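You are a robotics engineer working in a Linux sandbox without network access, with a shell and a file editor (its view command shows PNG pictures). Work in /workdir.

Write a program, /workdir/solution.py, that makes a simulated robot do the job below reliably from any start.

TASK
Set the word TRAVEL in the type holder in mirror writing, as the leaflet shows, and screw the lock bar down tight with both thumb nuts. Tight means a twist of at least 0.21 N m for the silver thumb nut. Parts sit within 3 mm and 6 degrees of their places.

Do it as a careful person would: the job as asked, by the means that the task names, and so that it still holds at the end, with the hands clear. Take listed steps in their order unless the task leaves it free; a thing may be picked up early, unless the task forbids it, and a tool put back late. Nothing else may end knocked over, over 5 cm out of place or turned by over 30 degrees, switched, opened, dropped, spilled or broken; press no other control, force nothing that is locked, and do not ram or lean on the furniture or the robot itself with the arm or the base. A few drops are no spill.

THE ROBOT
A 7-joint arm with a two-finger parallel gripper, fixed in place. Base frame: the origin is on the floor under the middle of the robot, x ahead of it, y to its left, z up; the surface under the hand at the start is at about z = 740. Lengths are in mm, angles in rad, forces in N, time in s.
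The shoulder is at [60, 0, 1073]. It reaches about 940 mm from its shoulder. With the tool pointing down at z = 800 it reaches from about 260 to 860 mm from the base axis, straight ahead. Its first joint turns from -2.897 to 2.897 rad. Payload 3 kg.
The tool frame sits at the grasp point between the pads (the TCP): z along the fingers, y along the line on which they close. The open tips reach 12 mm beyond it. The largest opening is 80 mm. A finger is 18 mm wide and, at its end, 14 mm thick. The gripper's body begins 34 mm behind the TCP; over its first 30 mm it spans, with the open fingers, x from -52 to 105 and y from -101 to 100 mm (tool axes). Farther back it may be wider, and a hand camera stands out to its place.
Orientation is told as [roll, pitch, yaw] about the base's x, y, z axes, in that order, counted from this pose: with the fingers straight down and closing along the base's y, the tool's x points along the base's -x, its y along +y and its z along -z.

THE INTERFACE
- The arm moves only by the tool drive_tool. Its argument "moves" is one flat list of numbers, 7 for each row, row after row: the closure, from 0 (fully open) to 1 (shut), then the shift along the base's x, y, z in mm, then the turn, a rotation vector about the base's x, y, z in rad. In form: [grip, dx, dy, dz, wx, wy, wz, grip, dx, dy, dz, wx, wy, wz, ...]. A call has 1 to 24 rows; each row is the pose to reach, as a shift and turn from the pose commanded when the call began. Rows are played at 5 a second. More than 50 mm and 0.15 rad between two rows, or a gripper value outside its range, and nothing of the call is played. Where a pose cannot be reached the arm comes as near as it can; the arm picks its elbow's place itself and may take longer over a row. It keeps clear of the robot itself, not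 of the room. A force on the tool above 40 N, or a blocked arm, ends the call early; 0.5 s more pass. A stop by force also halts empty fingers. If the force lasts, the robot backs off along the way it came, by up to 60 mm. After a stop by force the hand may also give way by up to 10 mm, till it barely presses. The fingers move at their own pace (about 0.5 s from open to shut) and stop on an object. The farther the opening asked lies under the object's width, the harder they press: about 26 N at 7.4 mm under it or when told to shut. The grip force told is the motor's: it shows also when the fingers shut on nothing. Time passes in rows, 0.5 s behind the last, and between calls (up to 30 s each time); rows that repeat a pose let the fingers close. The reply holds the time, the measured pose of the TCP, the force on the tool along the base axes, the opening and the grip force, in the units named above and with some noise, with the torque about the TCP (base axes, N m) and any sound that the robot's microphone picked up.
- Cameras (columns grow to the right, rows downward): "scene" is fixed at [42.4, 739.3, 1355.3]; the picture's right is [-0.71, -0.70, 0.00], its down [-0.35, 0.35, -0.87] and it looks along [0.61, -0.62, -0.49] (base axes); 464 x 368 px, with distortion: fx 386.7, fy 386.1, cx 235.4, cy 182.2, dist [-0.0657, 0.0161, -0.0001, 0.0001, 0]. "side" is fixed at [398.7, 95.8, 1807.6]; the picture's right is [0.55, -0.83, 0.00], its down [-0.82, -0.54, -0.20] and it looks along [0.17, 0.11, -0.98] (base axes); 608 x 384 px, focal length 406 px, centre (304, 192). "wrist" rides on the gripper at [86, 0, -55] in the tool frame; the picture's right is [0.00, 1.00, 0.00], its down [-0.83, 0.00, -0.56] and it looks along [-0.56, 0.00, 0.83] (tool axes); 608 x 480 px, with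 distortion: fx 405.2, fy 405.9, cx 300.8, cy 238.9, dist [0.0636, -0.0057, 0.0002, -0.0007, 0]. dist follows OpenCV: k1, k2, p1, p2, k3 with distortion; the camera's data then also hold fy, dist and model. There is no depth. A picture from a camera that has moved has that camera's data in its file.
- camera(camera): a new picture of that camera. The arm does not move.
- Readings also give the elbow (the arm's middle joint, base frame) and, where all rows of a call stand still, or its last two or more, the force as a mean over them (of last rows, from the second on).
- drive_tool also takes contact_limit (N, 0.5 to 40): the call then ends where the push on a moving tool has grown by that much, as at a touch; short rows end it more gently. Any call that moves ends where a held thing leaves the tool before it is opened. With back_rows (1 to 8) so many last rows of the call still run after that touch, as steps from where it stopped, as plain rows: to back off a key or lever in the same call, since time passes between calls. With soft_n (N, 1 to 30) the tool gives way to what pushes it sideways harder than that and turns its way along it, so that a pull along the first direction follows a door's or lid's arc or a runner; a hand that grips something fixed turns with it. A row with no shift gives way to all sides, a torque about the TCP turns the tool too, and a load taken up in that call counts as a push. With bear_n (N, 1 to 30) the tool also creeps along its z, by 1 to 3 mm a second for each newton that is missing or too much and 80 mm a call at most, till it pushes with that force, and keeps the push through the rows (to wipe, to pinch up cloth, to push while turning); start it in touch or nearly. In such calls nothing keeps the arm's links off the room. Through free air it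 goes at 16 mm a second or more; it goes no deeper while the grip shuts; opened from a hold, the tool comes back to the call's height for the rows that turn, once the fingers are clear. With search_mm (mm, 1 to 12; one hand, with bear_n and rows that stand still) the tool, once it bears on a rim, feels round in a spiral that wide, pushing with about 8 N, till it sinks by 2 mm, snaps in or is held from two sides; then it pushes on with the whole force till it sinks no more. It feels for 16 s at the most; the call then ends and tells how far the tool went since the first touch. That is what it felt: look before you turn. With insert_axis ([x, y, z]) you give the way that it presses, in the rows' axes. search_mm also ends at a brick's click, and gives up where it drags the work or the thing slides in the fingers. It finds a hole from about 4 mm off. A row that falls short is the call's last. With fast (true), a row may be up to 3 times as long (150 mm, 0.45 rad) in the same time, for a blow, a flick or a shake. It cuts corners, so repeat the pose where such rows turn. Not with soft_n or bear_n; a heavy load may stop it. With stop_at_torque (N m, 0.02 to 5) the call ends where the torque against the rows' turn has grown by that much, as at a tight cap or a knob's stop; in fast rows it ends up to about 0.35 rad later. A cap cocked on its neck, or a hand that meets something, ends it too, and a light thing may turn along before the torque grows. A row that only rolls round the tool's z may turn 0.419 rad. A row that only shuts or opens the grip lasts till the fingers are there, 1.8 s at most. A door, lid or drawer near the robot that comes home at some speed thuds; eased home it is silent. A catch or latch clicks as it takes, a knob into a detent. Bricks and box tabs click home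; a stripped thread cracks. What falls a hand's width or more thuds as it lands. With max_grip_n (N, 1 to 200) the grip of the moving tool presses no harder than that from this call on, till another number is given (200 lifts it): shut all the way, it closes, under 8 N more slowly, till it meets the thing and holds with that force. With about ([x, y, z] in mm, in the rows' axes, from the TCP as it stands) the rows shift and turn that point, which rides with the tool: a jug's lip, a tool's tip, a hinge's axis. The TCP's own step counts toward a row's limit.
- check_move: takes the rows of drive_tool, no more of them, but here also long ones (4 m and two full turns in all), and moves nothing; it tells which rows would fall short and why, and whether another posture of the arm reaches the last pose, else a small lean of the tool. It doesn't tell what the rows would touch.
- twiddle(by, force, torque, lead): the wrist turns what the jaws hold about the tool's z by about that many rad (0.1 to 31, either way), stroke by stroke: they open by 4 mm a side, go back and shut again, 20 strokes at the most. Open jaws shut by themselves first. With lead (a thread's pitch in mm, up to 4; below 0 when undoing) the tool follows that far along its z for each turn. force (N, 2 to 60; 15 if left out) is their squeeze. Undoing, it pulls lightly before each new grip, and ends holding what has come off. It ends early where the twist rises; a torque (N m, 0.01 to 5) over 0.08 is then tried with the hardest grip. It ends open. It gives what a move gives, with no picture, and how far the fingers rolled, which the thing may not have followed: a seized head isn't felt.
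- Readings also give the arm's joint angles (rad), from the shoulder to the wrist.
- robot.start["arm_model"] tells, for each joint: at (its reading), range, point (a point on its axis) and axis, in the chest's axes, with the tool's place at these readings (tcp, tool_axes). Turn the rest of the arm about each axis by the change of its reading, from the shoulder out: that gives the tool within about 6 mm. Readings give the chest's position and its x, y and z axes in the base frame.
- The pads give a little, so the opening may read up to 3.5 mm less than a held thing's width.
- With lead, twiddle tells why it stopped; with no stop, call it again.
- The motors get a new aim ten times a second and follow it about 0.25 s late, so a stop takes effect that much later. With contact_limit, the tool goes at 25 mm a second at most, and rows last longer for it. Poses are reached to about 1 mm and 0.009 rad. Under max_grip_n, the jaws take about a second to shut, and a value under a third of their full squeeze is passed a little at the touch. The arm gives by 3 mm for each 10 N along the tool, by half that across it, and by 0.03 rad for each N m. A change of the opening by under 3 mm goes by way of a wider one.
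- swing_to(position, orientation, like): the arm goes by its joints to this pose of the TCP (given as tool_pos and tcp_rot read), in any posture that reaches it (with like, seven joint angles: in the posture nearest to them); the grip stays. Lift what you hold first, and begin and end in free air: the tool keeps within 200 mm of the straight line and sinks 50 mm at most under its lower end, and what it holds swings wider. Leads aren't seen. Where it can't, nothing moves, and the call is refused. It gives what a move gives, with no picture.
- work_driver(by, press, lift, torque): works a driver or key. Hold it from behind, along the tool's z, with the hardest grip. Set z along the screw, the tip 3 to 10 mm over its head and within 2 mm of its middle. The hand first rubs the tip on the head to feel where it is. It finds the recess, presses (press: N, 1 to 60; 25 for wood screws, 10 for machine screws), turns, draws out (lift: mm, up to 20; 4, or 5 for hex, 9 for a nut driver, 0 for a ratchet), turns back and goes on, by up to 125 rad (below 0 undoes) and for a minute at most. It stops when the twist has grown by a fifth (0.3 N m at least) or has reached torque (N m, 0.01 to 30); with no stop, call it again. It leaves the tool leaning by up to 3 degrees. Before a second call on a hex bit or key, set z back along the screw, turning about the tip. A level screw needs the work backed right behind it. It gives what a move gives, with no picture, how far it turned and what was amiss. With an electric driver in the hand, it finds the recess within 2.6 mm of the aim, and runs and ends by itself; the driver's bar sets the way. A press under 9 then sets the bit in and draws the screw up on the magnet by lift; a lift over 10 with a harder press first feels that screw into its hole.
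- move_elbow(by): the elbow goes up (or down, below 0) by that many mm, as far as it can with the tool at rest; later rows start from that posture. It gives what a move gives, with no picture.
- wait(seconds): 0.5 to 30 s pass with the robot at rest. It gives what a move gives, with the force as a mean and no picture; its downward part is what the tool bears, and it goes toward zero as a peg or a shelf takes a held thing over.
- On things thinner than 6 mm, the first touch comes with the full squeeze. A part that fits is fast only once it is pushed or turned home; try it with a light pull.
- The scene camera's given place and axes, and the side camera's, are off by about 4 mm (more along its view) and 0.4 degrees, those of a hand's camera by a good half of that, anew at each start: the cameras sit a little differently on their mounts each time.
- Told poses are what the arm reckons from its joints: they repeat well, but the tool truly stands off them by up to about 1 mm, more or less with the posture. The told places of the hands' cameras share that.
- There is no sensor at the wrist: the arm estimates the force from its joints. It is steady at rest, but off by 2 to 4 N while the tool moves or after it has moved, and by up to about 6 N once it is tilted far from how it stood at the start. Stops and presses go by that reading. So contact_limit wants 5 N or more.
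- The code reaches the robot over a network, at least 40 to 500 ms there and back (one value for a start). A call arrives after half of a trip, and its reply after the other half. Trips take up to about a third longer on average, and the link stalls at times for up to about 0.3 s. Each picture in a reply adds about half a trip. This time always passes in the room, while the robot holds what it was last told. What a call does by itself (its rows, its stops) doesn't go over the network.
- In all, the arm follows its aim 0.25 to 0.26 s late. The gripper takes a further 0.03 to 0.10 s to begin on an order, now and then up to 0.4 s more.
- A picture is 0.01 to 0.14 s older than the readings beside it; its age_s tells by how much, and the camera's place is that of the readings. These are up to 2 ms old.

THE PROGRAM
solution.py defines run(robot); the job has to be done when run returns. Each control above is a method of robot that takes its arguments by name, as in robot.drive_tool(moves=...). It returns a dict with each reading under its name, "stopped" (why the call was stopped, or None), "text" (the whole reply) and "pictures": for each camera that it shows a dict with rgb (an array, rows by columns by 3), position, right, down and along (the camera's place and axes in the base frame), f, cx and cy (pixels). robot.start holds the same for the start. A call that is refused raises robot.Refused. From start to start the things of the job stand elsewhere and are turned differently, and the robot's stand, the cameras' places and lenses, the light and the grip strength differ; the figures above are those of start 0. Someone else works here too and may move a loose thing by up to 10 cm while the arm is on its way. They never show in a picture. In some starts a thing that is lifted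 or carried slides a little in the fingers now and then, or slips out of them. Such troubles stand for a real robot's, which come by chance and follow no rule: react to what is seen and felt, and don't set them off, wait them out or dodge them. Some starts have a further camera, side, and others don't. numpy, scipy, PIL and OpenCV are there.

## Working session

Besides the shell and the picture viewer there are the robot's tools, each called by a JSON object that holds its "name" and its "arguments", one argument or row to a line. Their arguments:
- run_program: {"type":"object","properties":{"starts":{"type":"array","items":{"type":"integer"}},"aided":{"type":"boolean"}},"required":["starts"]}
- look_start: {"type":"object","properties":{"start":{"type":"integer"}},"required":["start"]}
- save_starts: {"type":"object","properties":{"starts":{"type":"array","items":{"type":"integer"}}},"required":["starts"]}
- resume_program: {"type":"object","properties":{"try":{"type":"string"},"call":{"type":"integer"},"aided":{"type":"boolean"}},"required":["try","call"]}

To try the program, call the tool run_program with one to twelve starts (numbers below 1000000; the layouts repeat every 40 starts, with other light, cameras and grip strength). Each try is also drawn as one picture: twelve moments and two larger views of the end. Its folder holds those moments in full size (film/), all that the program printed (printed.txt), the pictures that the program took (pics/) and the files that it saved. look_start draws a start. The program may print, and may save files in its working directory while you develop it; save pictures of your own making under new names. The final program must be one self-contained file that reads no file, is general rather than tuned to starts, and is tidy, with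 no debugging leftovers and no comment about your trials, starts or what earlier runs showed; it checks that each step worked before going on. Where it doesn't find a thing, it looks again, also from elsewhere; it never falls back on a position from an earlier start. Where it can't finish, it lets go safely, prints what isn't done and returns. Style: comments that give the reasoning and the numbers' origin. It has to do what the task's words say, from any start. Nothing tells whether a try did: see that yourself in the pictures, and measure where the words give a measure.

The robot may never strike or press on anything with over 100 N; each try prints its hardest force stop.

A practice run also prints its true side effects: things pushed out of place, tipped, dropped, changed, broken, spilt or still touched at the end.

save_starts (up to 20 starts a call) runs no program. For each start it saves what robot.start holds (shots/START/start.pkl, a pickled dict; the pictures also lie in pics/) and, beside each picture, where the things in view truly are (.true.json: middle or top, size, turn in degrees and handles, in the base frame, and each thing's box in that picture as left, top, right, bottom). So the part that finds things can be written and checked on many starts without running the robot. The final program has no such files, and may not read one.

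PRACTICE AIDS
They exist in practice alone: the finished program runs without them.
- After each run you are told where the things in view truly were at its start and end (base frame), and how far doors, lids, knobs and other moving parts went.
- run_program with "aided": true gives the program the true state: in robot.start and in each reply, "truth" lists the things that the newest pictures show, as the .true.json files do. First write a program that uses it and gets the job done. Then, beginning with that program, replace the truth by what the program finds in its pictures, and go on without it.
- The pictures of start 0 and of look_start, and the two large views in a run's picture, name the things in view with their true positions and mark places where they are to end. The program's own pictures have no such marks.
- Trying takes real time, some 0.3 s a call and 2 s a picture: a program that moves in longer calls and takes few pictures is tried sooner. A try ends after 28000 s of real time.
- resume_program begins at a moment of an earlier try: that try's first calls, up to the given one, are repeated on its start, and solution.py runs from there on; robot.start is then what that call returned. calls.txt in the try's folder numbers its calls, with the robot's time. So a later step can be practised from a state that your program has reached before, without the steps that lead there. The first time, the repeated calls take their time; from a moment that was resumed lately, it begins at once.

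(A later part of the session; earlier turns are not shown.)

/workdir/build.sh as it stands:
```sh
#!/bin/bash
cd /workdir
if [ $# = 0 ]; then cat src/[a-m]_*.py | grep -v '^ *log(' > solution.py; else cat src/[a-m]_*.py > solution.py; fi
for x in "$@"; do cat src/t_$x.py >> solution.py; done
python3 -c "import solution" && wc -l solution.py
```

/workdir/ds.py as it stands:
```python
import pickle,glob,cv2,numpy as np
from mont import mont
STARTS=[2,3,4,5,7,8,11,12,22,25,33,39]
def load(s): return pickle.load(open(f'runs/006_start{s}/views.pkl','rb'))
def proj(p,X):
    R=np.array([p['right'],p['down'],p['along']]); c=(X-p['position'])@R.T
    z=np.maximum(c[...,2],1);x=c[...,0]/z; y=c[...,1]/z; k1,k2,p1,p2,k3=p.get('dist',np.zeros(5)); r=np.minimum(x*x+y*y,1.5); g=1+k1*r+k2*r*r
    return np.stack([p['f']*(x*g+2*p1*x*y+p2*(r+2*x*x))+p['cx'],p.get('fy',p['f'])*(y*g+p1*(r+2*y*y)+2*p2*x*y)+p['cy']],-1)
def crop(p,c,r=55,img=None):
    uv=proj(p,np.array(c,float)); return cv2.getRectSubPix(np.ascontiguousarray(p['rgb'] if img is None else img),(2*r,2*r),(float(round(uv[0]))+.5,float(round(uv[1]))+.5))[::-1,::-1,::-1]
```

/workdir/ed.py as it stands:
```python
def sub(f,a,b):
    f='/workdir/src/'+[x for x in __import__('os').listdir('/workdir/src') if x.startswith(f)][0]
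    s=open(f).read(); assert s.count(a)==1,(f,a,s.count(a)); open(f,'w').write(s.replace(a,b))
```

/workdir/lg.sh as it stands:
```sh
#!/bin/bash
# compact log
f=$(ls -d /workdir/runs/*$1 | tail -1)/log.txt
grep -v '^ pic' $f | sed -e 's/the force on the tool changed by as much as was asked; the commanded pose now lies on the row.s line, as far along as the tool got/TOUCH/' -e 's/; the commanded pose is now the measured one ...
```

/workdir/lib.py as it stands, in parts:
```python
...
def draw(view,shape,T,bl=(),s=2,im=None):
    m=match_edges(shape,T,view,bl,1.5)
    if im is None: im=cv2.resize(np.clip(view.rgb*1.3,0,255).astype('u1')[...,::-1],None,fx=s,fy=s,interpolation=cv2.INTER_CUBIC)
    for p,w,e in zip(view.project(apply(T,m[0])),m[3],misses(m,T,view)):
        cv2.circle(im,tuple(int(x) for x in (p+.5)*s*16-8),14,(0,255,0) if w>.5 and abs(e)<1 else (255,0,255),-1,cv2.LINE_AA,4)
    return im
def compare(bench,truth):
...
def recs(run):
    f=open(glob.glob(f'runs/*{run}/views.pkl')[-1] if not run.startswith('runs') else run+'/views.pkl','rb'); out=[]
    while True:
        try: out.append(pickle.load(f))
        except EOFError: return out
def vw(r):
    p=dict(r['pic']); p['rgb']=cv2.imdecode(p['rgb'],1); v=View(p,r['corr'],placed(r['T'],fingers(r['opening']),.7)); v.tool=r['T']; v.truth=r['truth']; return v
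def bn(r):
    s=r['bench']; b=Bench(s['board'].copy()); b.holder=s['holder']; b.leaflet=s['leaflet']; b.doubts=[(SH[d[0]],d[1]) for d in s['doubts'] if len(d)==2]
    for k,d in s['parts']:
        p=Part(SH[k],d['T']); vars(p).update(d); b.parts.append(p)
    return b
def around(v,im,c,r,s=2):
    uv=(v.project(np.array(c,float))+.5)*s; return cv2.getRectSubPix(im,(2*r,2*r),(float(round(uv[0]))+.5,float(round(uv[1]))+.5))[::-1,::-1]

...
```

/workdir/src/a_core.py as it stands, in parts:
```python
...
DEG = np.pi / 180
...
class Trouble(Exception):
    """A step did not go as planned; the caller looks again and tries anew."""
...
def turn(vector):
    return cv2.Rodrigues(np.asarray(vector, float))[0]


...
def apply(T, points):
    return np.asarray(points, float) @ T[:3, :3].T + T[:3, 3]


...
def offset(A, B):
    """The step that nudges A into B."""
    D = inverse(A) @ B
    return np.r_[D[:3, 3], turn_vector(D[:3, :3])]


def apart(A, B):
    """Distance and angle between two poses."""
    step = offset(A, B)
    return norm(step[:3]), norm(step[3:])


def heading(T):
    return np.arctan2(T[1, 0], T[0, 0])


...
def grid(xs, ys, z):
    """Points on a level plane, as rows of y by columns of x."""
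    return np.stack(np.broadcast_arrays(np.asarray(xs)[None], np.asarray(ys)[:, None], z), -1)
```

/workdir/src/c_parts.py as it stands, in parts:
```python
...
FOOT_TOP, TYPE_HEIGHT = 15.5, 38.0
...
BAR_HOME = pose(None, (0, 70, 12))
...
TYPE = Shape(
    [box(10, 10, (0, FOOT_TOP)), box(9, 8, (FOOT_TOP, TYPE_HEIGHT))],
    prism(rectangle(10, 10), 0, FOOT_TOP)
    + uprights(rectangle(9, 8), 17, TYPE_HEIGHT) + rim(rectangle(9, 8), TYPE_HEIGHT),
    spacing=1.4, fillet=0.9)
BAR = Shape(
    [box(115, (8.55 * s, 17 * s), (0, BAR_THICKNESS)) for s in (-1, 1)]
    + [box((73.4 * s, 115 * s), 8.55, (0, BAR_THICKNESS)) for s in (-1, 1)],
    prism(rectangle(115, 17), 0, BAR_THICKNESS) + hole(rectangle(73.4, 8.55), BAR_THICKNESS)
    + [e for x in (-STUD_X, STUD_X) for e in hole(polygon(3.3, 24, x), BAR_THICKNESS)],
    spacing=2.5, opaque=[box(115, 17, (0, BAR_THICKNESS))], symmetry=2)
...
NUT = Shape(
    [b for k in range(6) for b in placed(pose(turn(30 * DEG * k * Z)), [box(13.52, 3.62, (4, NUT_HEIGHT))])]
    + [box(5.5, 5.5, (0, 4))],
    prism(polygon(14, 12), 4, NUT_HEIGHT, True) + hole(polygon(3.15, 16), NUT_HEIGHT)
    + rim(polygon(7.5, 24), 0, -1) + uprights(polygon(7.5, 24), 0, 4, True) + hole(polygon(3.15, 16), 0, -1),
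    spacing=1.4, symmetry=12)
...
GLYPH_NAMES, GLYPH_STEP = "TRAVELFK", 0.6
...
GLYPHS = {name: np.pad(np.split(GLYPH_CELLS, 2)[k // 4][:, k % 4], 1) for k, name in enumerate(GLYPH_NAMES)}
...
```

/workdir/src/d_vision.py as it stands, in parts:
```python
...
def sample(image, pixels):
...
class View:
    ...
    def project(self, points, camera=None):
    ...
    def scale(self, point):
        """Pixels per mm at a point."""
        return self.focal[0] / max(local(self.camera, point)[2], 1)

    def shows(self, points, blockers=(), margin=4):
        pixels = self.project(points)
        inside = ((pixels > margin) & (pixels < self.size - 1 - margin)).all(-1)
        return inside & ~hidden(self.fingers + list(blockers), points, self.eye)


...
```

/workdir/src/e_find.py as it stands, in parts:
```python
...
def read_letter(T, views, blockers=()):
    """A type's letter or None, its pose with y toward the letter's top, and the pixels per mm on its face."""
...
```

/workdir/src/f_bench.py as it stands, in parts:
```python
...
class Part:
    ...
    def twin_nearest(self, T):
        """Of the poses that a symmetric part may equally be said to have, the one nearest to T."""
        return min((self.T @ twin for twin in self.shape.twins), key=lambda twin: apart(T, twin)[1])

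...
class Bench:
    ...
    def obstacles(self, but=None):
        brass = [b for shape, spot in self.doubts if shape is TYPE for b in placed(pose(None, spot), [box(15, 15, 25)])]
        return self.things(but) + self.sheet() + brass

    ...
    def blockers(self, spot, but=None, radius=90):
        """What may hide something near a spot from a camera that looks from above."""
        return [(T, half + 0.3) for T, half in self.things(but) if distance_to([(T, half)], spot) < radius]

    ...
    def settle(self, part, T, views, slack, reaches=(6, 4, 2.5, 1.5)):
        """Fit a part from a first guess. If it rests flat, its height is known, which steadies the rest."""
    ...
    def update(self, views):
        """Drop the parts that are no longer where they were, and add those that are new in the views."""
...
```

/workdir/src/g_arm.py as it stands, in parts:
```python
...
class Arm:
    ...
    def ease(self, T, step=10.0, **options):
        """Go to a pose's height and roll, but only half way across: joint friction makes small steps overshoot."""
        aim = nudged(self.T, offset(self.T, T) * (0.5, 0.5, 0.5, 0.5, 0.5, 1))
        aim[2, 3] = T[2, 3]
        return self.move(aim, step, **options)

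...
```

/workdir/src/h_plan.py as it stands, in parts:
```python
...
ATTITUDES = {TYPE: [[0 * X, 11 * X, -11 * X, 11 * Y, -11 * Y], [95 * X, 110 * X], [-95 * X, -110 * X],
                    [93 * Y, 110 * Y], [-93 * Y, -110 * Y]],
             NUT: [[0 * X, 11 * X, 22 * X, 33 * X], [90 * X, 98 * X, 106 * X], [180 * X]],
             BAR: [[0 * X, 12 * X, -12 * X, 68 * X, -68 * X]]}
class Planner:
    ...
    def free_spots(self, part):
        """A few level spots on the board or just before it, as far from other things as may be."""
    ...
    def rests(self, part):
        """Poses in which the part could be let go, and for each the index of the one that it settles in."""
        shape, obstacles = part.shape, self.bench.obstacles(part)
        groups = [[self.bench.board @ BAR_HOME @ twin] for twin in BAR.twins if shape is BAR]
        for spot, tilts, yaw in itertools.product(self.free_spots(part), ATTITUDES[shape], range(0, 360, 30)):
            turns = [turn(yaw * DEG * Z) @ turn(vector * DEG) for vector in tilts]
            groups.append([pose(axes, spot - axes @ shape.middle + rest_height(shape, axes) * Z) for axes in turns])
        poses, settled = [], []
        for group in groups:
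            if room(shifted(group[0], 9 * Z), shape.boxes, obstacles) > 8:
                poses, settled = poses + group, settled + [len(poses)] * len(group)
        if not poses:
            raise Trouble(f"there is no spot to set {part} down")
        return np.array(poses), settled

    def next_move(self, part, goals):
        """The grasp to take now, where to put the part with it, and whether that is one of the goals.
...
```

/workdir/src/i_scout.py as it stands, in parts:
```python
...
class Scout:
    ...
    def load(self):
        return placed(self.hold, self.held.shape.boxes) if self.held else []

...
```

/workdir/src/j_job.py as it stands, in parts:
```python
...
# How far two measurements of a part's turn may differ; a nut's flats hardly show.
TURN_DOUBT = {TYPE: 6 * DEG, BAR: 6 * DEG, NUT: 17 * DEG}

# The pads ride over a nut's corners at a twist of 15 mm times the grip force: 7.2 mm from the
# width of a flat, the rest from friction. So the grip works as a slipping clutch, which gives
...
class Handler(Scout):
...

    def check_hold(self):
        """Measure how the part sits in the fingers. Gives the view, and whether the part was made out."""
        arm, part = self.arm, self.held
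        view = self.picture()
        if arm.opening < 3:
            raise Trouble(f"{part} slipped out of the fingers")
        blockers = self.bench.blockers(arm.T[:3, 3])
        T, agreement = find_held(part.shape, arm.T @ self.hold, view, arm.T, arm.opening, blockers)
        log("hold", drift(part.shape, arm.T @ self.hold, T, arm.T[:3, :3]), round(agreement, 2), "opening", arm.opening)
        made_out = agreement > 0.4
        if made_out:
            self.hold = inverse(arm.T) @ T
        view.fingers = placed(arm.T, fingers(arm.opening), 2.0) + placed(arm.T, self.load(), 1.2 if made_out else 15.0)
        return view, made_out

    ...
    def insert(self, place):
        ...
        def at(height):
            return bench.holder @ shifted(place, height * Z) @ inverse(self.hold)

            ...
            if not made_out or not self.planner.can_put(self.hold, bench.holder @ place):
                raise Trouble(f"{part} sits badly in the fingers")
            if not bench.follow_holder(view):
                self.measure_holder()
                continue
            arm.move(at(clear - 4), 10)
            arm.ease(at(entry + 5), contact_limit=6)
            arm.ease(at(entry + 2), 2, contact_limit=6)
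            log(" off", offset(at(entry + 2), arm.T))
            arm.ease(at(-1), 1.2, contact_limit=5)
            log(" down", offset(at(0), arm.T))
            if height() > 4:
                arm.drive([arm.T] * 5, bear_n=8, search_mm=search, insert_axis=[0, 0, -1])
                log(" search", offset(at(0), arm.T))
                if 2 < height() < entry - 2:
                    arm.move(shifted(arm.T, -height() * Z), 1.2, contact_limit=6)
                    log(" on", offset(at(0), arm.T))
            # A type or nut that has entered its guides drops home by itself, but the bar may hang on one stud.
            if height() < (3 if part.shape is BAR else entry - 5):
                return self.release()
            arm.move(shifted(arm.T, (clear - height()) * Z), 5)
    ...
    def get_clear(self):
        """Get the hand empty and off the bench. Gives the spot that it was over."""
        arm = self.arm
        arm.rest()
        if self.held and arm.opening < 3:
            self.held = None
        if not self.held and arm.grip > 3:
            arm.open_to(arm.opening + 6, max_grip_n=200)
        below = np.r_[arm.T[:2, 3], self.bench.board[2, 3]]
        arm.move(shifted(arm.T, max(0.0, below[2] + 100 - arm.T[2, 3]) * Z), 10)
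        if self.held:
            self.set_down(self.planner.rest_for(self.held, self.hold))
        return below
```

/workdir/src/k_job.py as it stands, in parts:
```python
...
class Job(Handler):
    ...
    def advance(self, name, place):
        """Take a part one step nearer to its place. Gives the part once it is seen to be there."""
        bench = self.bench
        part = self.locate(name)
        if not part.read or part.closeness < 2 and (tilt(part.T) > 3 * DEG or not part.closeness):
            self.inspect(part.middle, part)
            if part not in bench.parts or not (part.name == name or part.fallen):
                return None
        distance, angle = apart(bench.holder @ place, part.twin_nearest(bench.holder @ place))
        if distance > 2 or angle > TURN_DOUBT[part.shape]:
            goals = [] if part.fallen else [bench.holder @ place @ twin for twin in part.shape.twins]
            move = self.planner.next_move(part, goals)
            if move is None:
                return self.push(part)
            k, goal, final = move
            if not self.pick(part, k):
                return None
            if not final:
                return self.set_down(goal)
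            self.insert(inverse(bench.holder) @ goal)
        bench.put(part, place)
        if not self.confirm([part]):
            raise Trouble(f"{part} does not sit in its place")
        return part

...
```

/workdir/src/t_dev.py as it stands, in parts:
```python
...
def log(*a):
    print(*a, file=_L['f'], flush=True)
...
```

```bash
cd /workdir && cat > q.py <<'E'
from ed import sub
sub('k_','''        distance, angle = apart(bench.holder @ place, part.twin_nearest(bench.holder @ place))
        if distance > 2 or angle > TURN_DOUBT[part.shape]:
            goals = [] if part.fallen else [bench.holder @ place @ twin for twin in part.shape.twins]
            move = self.planner.next_move(part, goals)
''','''        home = bench.holder @ place
        part.T = part.twin_nearest(home)
        distance, angle = apart(home, part.T)
        if distance > 2 or angle > TURN_DOUBT[part.shape]:
            # A nut may go on with any flat in front; the bar stays the way round that it lay.
            goals = [home @ twin for twin in NUT.twins] if part.shape is NUT else [home]
            move = self.planner.next_move(part, [] if part.fallen else goals)
''')
sub('h_','''        groups = [[self.bench.board @ BAR_HOME @ twin] for twin in BAR.twins if shape is BAR]
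        for spot, tilts, yaw in itertools.product(self.free_spots(part), ATTITUDES[shape], range(0, 360, 30)):
            turns = [turn(yaw * DEG * Z) @ turn(vector * DEG) for vector in tilts]
''','''        groups, yaws = ([[board @ BAR_HOME]], range(-60, 61, 30)) if shape is BAR else ([], range(0, 360, 30))
        for spot, tilts, yaw in itertools.product(self.free_spots(part), ATTITUDES[shape], yaws):
            turns = [turn((heading(board) + yaw * DEG) * Z) @ turn(vector * DEG) for vector in tilts]
''')
sub('h_','''        shape, obstacles = part.shape, self.bench.obstacles(part)
''','''        shape, board, obstacles = part.shape, self.bench.board, self.bench.obstacles(part)
''')
sub('j_','''    def check_hold(self):
''','''    def check_grip(self):
        if self.arm.opening < EMPTY:
            raise Trouble(f"{self.held} slipped out of the fingers")

    def check_hold(self):
''')
sub('j_','''        if arm.opening < 3:
            raise Trouble(f"{part} slipped out of the fingers")
        blockers''','''        self.check_grip()
        blockers''')
sub('j_','''            log(" off", offset(at(entry + 2), arm.T))
            arm.ease(at(-1), 1.2, contact_limit=5)
''','''            log(" off", offset(at(entry + 2), arm.T))
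            self.check_grip()
            arm.ease(at(-1), 1.2, contact_limit=5)
            self.check_grip()
''')
sub('j_','''        if self.held and arm.opening < 3:''','''        if self.held and arm.opening < EMPTY:''')
sub('j_','''TURN_DOUBT = {TYPE: 6 * DEG, BAR: 6 * DEG, NUT: 17 * DEG}
''','''TURN_DOUBT = {TYPE: 6 * DEG, BAR: 6 * DEG, NUT: 17 * DEG}
EMPTY = 2.0  # an opening under which nothing is held: the bar's thickness less the pads' give
''')
E
python q.py; ./build.sh dev; ./lg.sh 033_start65 200 | grep -B8 -A22 "slid sideways" | cut -c1-190 | head -50;  ./lg.sh 033_start44 300 | grep -B6 "grip on" | cut -c1-300; ./lg.sh 033_start48 300 | grep -B6 "grip on" | cut -c1-300
```

```text
2130 solution.py
 stroke [27.0, 27.0, 27.0, 27.0] 28.7 [421.6 588.5 800. ]
 stroke [27.0, 27.0, 27.0, 26.7] 29.2 [421. 588.9 800.4]
 stroke [25.4, 25.4, 25.4, 25.4] 29.8 [421.3 588.6 800.3]
 stroke [27.0, 27.0, 27.0, 26.4] 28.8 [421. 590. 800.]
 stroke [27.3, 27.3, 27.3, 27.3] 29.0 [420.9 588.8 800.9]
 stroke [26.0, 26.0, 26.0, 26.4] 28.6 [420.5 589.3 800.4]
 stroke [25.7, 25.7, 27.3, 25.4] 28.8 [420.5 589.4 799.3]
 stroke [27.0, 25.4, 27.0, 25.1] 29.0 [425.7 584.3 800.3]
mishap: the nut slid sideways between the fingers
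 update [89, 90] 0.1s [] [] doubts []
holder [-4.41 2.213 0.04 -0. -0. -0.008] 0.55
holder [-0.051 -0.734 -0.658 0. 0. 0.002] 0.73
 stroke [27.0, 25.4, 27.3, 25.7] 28.9 [422.2 595.4 799.7]
 stroke [27.0, 25.4, 27.3, 25.7] 29.1 [422.1 595.6 799.6]
 stroke [27.0, 25.4, 27.3, 25.7] 29.5 [422.2 595.3 799.2]
 #983 twiddle {'by': 1.0471975511965976, 'force': 60, 'torque': 0.28} | the twist at the wrist rose to the torque asked for | time: 1741.1 ; tool_pos: [422.4, 595.9, 799.8] ; ft_force: [-0.2
holder [ 0.397 -0.104 0.494 0. -0. 0.004] 0.9
 in_place the nut [ 0.01 -0.013 -0.088 -0.001 0.001 0.335] 0.95 
holder [-0.018 0. 0.017 -0. 0. 0. ] 0.9
 in_place type T [0. 0. 0. 0. 0. 0.] 0.0 (None, 0.0)
 in_place type R [0. 0. 0. 0. 0. 0.] 0.0 (None, 0.0)
 in_place type A [0. 0. 0. 0. 0. 0.] 0.0 (None, 0.0)
 in_place type V [0. 0. 0. 0. 0. 0.] 0.0 (None, 0.0)
 in_place type E [ 0.241 -0.105 1.096 -0.001 -0.002 0.032] 0.61 ('E', np.float64(4.2347663634000465))
 in_place type L [ 0.29 -0.005 -1.654 -0. 0.001 0.024] 0.57 (None, 0.0)
 in_place the bar [-0.033 -0.143 -0.862 0. -0.001 0.001] 0.9 
 in_place the nut [0. 0. 0. 0. 0. 0.] 0.0 
 in_place the nut [ 0.052 -0.009 0.011 -0.001 0.001 0.333] 0.92 
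holder [-0.295 -0.687 -0.398 0. -0. 0.001] 0.82
 in_place type T [-0.248 0.198 -0.262 0. -0.001 0.003] 0.74 ('T', np.float64(1.840170816966314))
 in_place type R [-0.182 -0.061 0.204 0.001 -0.001 -0.019] 0.75 ('R', np.float64(1.877719143105777))
plan 0.1s L@[ 705.1 -171.1 768.6] t0 y92 s2.0 k 1064 final at [ 0. 0. 32.5] lean 0->0 cost 0.1 [585.608 0.66 1.276]
 update [48] 0.3s ['F@[ 705.5 -170.4 768.4] t0 y-90 s2.4', 'nut@[ 652.3 -282.4 756.8] t0 y-48 s0.0'] [] doubts []
inspect
 update [49, 50] 0.3s ['L@[ 651.8 -360.8 748.5] t99 y88 s1.4', 'nut@[ 652.4 -283.2 756.5] t0 y-36 s0.0'] [] doubts []
plan 15.7s L@[ 651.8 -360.8 748.5] t99 y88 s1.4 k 1150 REST [524. 321. 742.] t11 at [-11. 0. 27.] lean 31->56 cost 1.0 [684.701 1.259 -2.24 ]
 update [51] 0.6s ['L@[ 651.8 -360.3 748.2] t99 y88 s1.4'] [] doubts [('N', 583, -106, 764)]
mishap: the grip on type L failed
 search [-0.981 -0.068 -0.648 0.004 -0.008 -0.005]
holder [-0.385 -0.396 0.453 0. -0. 0.004] 0.92
 in_place the bar [ 1.113 -0.276 -0.729 0. -0.004 0.001] 0.99 
==== bring nut
plan 0.4s nut@[721.1 298.1 756.6] t0 y93 s0.0 k 480 final at [ 0. 0. 14.5] lean 0->0 cost 1.1 [645.203 0.788 -2.254]
 update [55] 0.2s ['nut@[721.4 298.6 756.8] t0 y93 s0.0'] [] doubts [('N', 688, 133, 764), ('N', 633, -307, 764), ('N', 793, 91, 764)]
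mishap: the grip on the nut failed
```

```bash
cd /workdir && grep -n "pic 55 " -A6 runs/033_start48/log.txt | cut -c1-250; n=$(grep "pic 55 " runs/033_start48/log.txt | sed 's/.*#//'); awk -v n=$n '$1>=n-1 && $1<=n+8' runs/033_start48/moves.txt | cut -c1-170; grep -n "L@\[ 705" runs/033_start44/log.txt | cut -c1-600 | head -3; cat dv.py pv.py
```

```text
170: pic 55 #296
171- update [55] 0.2s ['nut@[721.4 298.6 756.8] t0 y93 s0.0'] [] doubts [('N', 688, 133, 764), ('N', 633, -307, 764), ('N', 793, 91, 764)]
172-mishap: the grip on the nut failed
173- pic 56 #309
174- pic 57 #312
175- update [56, 57] 7.0s ['K@[635.  270.6 768.7] t0 y-90 s2.3', '+nut@[702.3 248.5 756.9] t0 y6 s0.0'] ['-nut@[721.4 298.6 756.8] t0 y93 s0.0'] doubts [('N', 688, 133, 764), ('N', 633, -307, 764), ('N', 793, 91, 764)]
176-plan 0.4s nut@[702.3 248.5 756.9] t0 y6 s0.0 k 96 final at [ 0.   0.  14.5] lean 0->0 cost 0.9 [609.148   0.688   0.271]
295 wait {'seconds': 0.5} 555.4 [721.0, 297.9, 813.9] [0.0, -0.001, 2.679] [-0.2, -1.7, 0.5] [0.17, -0.17, -0.28] 79.6 0.0 [0.007, 0.972, 0.559, 1.398, -0.572, 0.937, -1.
297 drive_tool {} 557.0 [721.1, 297.9, 813.9] [0.0, -0.001, 2.679] [-0.1, -1.6, 0.4] [0.19, -0.12, -0.25] 40.5 0.0 [0.007, 0.972, 0.559, 1.398, -0.572, 0.937, -1.969] [36
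298 drive_tool {'contact_limit': 10} 558.4 [721.4, 298.8, 794.4] [0.0, -0.001, 2.679] [0.8, -2.3, 1.3] [0.35, 0.04, 0.1] 40.5 0.0 [0.019, 1.009, 0.543, 1.381, -0.583, 0.9
299 drive_tool {'contact_limit': 7} 559.8 [721.4, 299.3, 773.8] [0.0, -0.002, 2.671] [0.4, -2.2, 1.1] [0.34, -0.08, -0.2] 40.5 0.1 [0.033, 1.047, 0.527, 1.363, -0.592, 0.
300 drive_tool {'contact_limit': 7} 561.2 [721.4, 298.8, 764.7] [0.0, -0.001, 2.679] [0.8, -1.7, 1.8] [0.22, 0.0, -0.04] 40.5 0.0 [0.037, 1.065, 0.522, 1.354, -0.599, 0.8
301 drive_tool {} 562.4 [721.4, 298.8, 764.7] [0.0, -0.001, 2.679] [0.5, -1.9, 1.7] [0.24, -0.08, -0.05] 0.0 14.3 [0.037, 1.065, 0.522, 1.354, -0.599, 0.881, -1.962] [369
302 wait {'seconds': 0.5} 563.5 [721.4, 298.7, 764.7] [0.0, -0.001, 2.679] [0.4, -2.0, 2.0] [0.23, -0.11, -0.04] 0.0 14.8 [0.037, 1.065, 0.522, 1.354, -0.599, 0.881, -1.9
303 drive_tool {'max_grip_n': 200} 564.7 [721.4, 298.8, 764.7] [0.0, -0.001, 2.679] [0.7, -1.8, 1.7] [0.27, -0.06, -0.02] 6.1 0.0 [0.037, 1.065, 0.522, 1.354, -0.599, 0.8
304 drive_tool {} 567.1 [721.5, 297.9, 849.3] [-0.002, 0.0, 2.679] [0.2, -1.3, -0.4] [0.1, -0.25, -0.33] 6.1 0.0 [-0.005, 0.911, 0.576, 1.412, -0.545, 0.977, -1.979] [352
16: update [5, 6, 7, 8, 9, 10, 11, 12] 20.3s ['+bar@[774.9  19.3 764.8] t0 y90 s0.0', '+L@[ 705.1 -171.1  768.6] t0 y92 s2.0', '+None@[ 651.8 -361.2  747.9] t98 y80 s0.0', '+None@[531.4 205.3 748.8] t91 y-14 s0.0', '+T@[733.1 104.4 768.6] t0 y-177 s1.6', '+A@[575.9  98.6 768.8] t0 y112 s1.3', '+E@[811.8 286.8 768.8] t0 y139 s1.1', '+K@[634.8 269.4 768.7] t0 y-89 s1.1', '+R@[ 604.9 -309.5  768.7] t0 y60 s1.0', '+nut@[ 652.2 -283.   756.7] t0 y-67 s0.0', '+nut@[557.6  10.4 751.6] t51 y164 s0.0'] [] doubts []
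125:plan 0.1s L@[ 705.1 -171.1  768.6] t0 y92 s2.0 k 1064 final at [ 0.   0.  32.5] lean 0->0 cost 0.1 [585.608   0.66    1.276]
# dv.py run:pic:name ... draws the stored pose of a part and the refit
from lib import *
ims=[]
for a in sys.argv[1:]:
    run,i,name=a.split(':'); r=recs(run)[int(i)]; v=vw(r); b=bn(r)
    p=min([p for p in b.parts if str(p.name)==name],key=lambda p:norm(v.project(p.middle)-v.centre)); bl=b.blockers(p.middle,p)
    T,s=b.settle(p,p.T,[v],LEVEL)
    c=brass_cover(T[None],[v],[b.brass_map(v,p)],bl) if p.shape is TYPE else (np.ones(1),1)
    print(a,drift(p.shape,p.T,T),round(s,2),'cover',c[0]/c[1],'plaus',b.plausible(p,T),'eye z',v.eye[2].round(),'hole',p.shape is NUT and b.shows_hole(T,[v]),'red',p.shape is BAR and b.shows_red(T,[v],p))
    ims.append(draw(v,p.shape,T,bl,1)[::-1,::-1])
ims+=[ims[0]*0]*(len(ims)%2)
cv2.imwrite('v/a.png',np.vstack([np.hstack(ims[k:k+2]) for k in range(0,len(ims),2)]))
from lib import *
R=recs(sys.argv[1]); ids=[int(a) for a in sys.argv[2:]]
mont([cv2.imdecode(R[i]['pic']['rgb'],1)[::-1,::-1,::-1] for i in ids],'v/a.png',min(3,len(ids)) if len(ids)!=4 else 2,0.8)
```

```bash
cd /workdir && cat > q2.py <<'E'
from lib import *
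R=recs('033_start44'); b=bn(R[13]); p=[p for p in b.parts if p.name=='L'][0]
ims=[]
for k in range(5,13):
    v=vw(R[k]); r=read_letter(p.T,[v],b.blockers(p.middle,p))
    if v.shows(p.middle):
        ticks=np.arange(-25,25.1)*GLYPH_STEP/2
        patch=sample(v.grey,v.project(apply(p.T,grid(ticks,-ticks,TYPE_HEIGHT))))
        sh=v.scale(p.middle)*0.85
        sc=sorted([(round(float(cv2.matchTemplate(np.rot90(patch,-q).copy(),cv2.GaussianBlur(cv2.resize(g,None,fx=2,fy=2),(0,0),2.2/sh),cv2.TM_CCOEFF_NORMED).max()),3),n,q) for n,g in GLYPHS.items() for q in range(4)])[::-1][:4]
        print(k,r[0],r[2],sc)
        im=around(v,draw(v,TYPE,p.T,(),4),p.middle,150,4)
        ims.append(np.hstack([im,cv2.cvtColor(cv2.resize(patch,(300,300)).clip(0,255).astype('u1'),cv2.COLOR_GRAY2BGR)]))
cv2.imwrite('v/a.png',np.vstack(ims))
E
python q2.py
```

```text
7 None 0.0 [(0.979, 'F', 2), (0.919, 'E', 2), (0.796, 'L', 2), (0.792, 'A', 0)]
8 None 0.0 [(0.985, 'F', 2), (0.925, 'E', 2), (0.816, 'L', 2), (0.74, 'A', 0)]
9 F 1.8363384364616102 [(0.976, 'F', 2), (0.84, 'E', 2), (0.833, 'T', 2), (0.738, 'T', 0)]
10 F 1.6120942384258468 [(0.976, 'F', 2), (0.844, 'E', 2), (0.799, 'T', 2), (0.708, 'T', 0)]
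```

View /workdir/v/a.png

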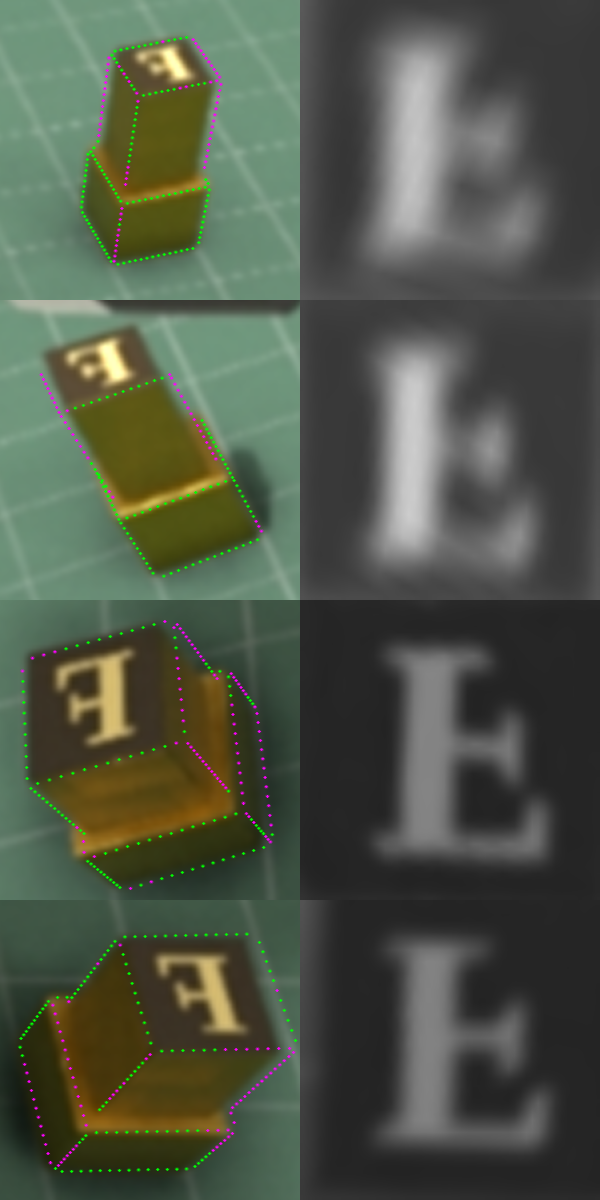

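```bash
cd /workdir && cat > q.py <<'E'
from ed import sub
sub('f_','''                    T, score = self.settle(part, turned, views, slack, (3, 2, 1.5))
''','''                    # The letter tells which way the oblong stem is turned; the better pose gives a surer letter.
                    T, score = self.settle(part, turned, views, slack, (3, 2, 1.5))
                    letter, T, sharpness = read_letter(T, views, blockers)
''')
E
python q.py; cat > t5.py <<'E'
# replay first survey of runs
from lib import *
for d in sorted(sum([glob.glob(f'runs/{a}*') for a in sys.argv[1:]],[])):
    f=open(d+'/views.pkl','rb'); R=[pickle.load(f) for _ in range(18)]
    k0=max(k for k,r in enumerate(R) if r['bench'] and r['bench']['leaflet'] is None and not r['bench']['parts'])
    b=bn(R[k0+1]); b.parts=[]; b.doubts=[]
    b.update([vw(r) for r in R[k0-7:k0+1]])
    tr={}
    for r in R[k0-7:k0+1]:
        for t in r['truth']: tr[t['name']+str(np.round(np.array(t['centre'][:2])/20)) if 'nut' in t['name'] else t['name']]=t
    print(d[5:],[x for x in compare(b,list(tr.values())) if not x.startswith('doubt1')],flush=True)
E
(python t5.py 033 > /tmp/a.txt &  python t5.py 032 > /tmp/b.txt; wait); cat /tmp/a.txt /tmp/b.txt
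```

```text
033_start42 ['V(91)->None e0.6 t-1 y0', 'MISSING L(59)', 'nut(0)->nut e1.0 t0 y15', 'nut(0)->nut e1.0 t0 y14', 'doubt0 [867. -59. 754.]']
033_start43 ['R(93)->None e1.3 t-1 y0', 'bar(0)->bar e2.2 t0 y0', 'nut(22)->nut e2.9 t19 y0']
033_start44 ['V(91)->None e1.3 t-0 y0', 'L(96)->None e2.1 t2 y0', 'nut(0)->nut e0.4 t0 y14']
033_start45 ['MISSING V(57)', 'R(93)->None e1.6 t-2 y0', 'nut(0)->nut e1.5 t0 y-13', 'doubt0 [819. 356. 754.]']
033_start48 ['A(0)->A e3.8 t11 y0', 'nut(0)->nut e0.8 t0 y13']
033_start51 ['E(0)->E e2.4 t0 y2', 'T(62)->None e4.5 t-43 y0', 'A(0)->A e2.5 t0 y0', 'L(0)->L e2.9 t0 y-1', 'bar(0)->bar e2.3 t0 y0', 'nut(0)->nut e2.1 t0 y-14', 'nut(0)->nut e1.9 t0 y-14', 'K(0)->K e2.2 t0 y1']
033_start59 ['nut(0)->nut e0.3 t0 y11']
033_start65 ['R(95)->None e3.6 t1 y0']
033_start66 ['nut(0)->nut e1.2 t0 y-10']
033_start78 ['L(0)->L e2.3 t0 y-1', 'nut(0)->nut e1.5 t0 y13', 'nut(0)->nut e2.2 t0 y-13']
032_start17 ['nut(0)->nut e1.5 t0 y14', 'nut(0)->nut e1.3 t0 y-11']
032_start20 ['MISSING R(0)', 'nut(0)->nut e1.0 t0 y15', 'nut(0)->nut e0.5 t0 y10', 'EXTRA None [790.  -5. 755.]']
032_start23 ['MISSING A(0)', 'nut(0)->nut e0.9 t0 y7', 'nut(0)->nut e0.7 t0 y13', 'doubt0 [479. 146. 754.]']
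032_start29 ['MISSING bar(0)', 'nut(0)->nut e0.6 t0 y12', 'nut(0)->nut e0.4 t0 y14', 'EXTRA bar [711.  21. 771.]']
032_start30 ['nut(0)->nut e0.9 t0 y-14', 'nut(0)->nut e0.8 t0 y13']
032_start31 ['nut(0)->nut e0.8 t0 y-15']
032_start32 ['V(91)->None e0.4 t-2 y0', 'nut(0)->nut e0.3 t0 y14']
032_start33 ['V(0)->None e1.5 t0 y0', 'A(92)->None e1.4 t-1 y0', 'nut(0)->nut e1.5 t0 y-11', 'nut(0)->nut e1.3 t0 y15']
032_start36 ['MISSING E(0)', 'nut(0)->nut e2.0 t0 y14', 'doubt0 [481.  81. 754.]']
032_start37 ['L(0)->None e3.7 t16 y0', 'nut(0)->nut e0.6 t0 y-14', 'nut(0)->nut e1.1 t0 y15']
032_start38 ['V(0)->None e2.0 t0 y0', 'nut(0)->nut e0.6 t0 y-14', 'nut(0)->nut e0.4 t0 y-14']
```

```bash
cd /workdir && ./build.sh dev
```

```text
2132 solution.py
```

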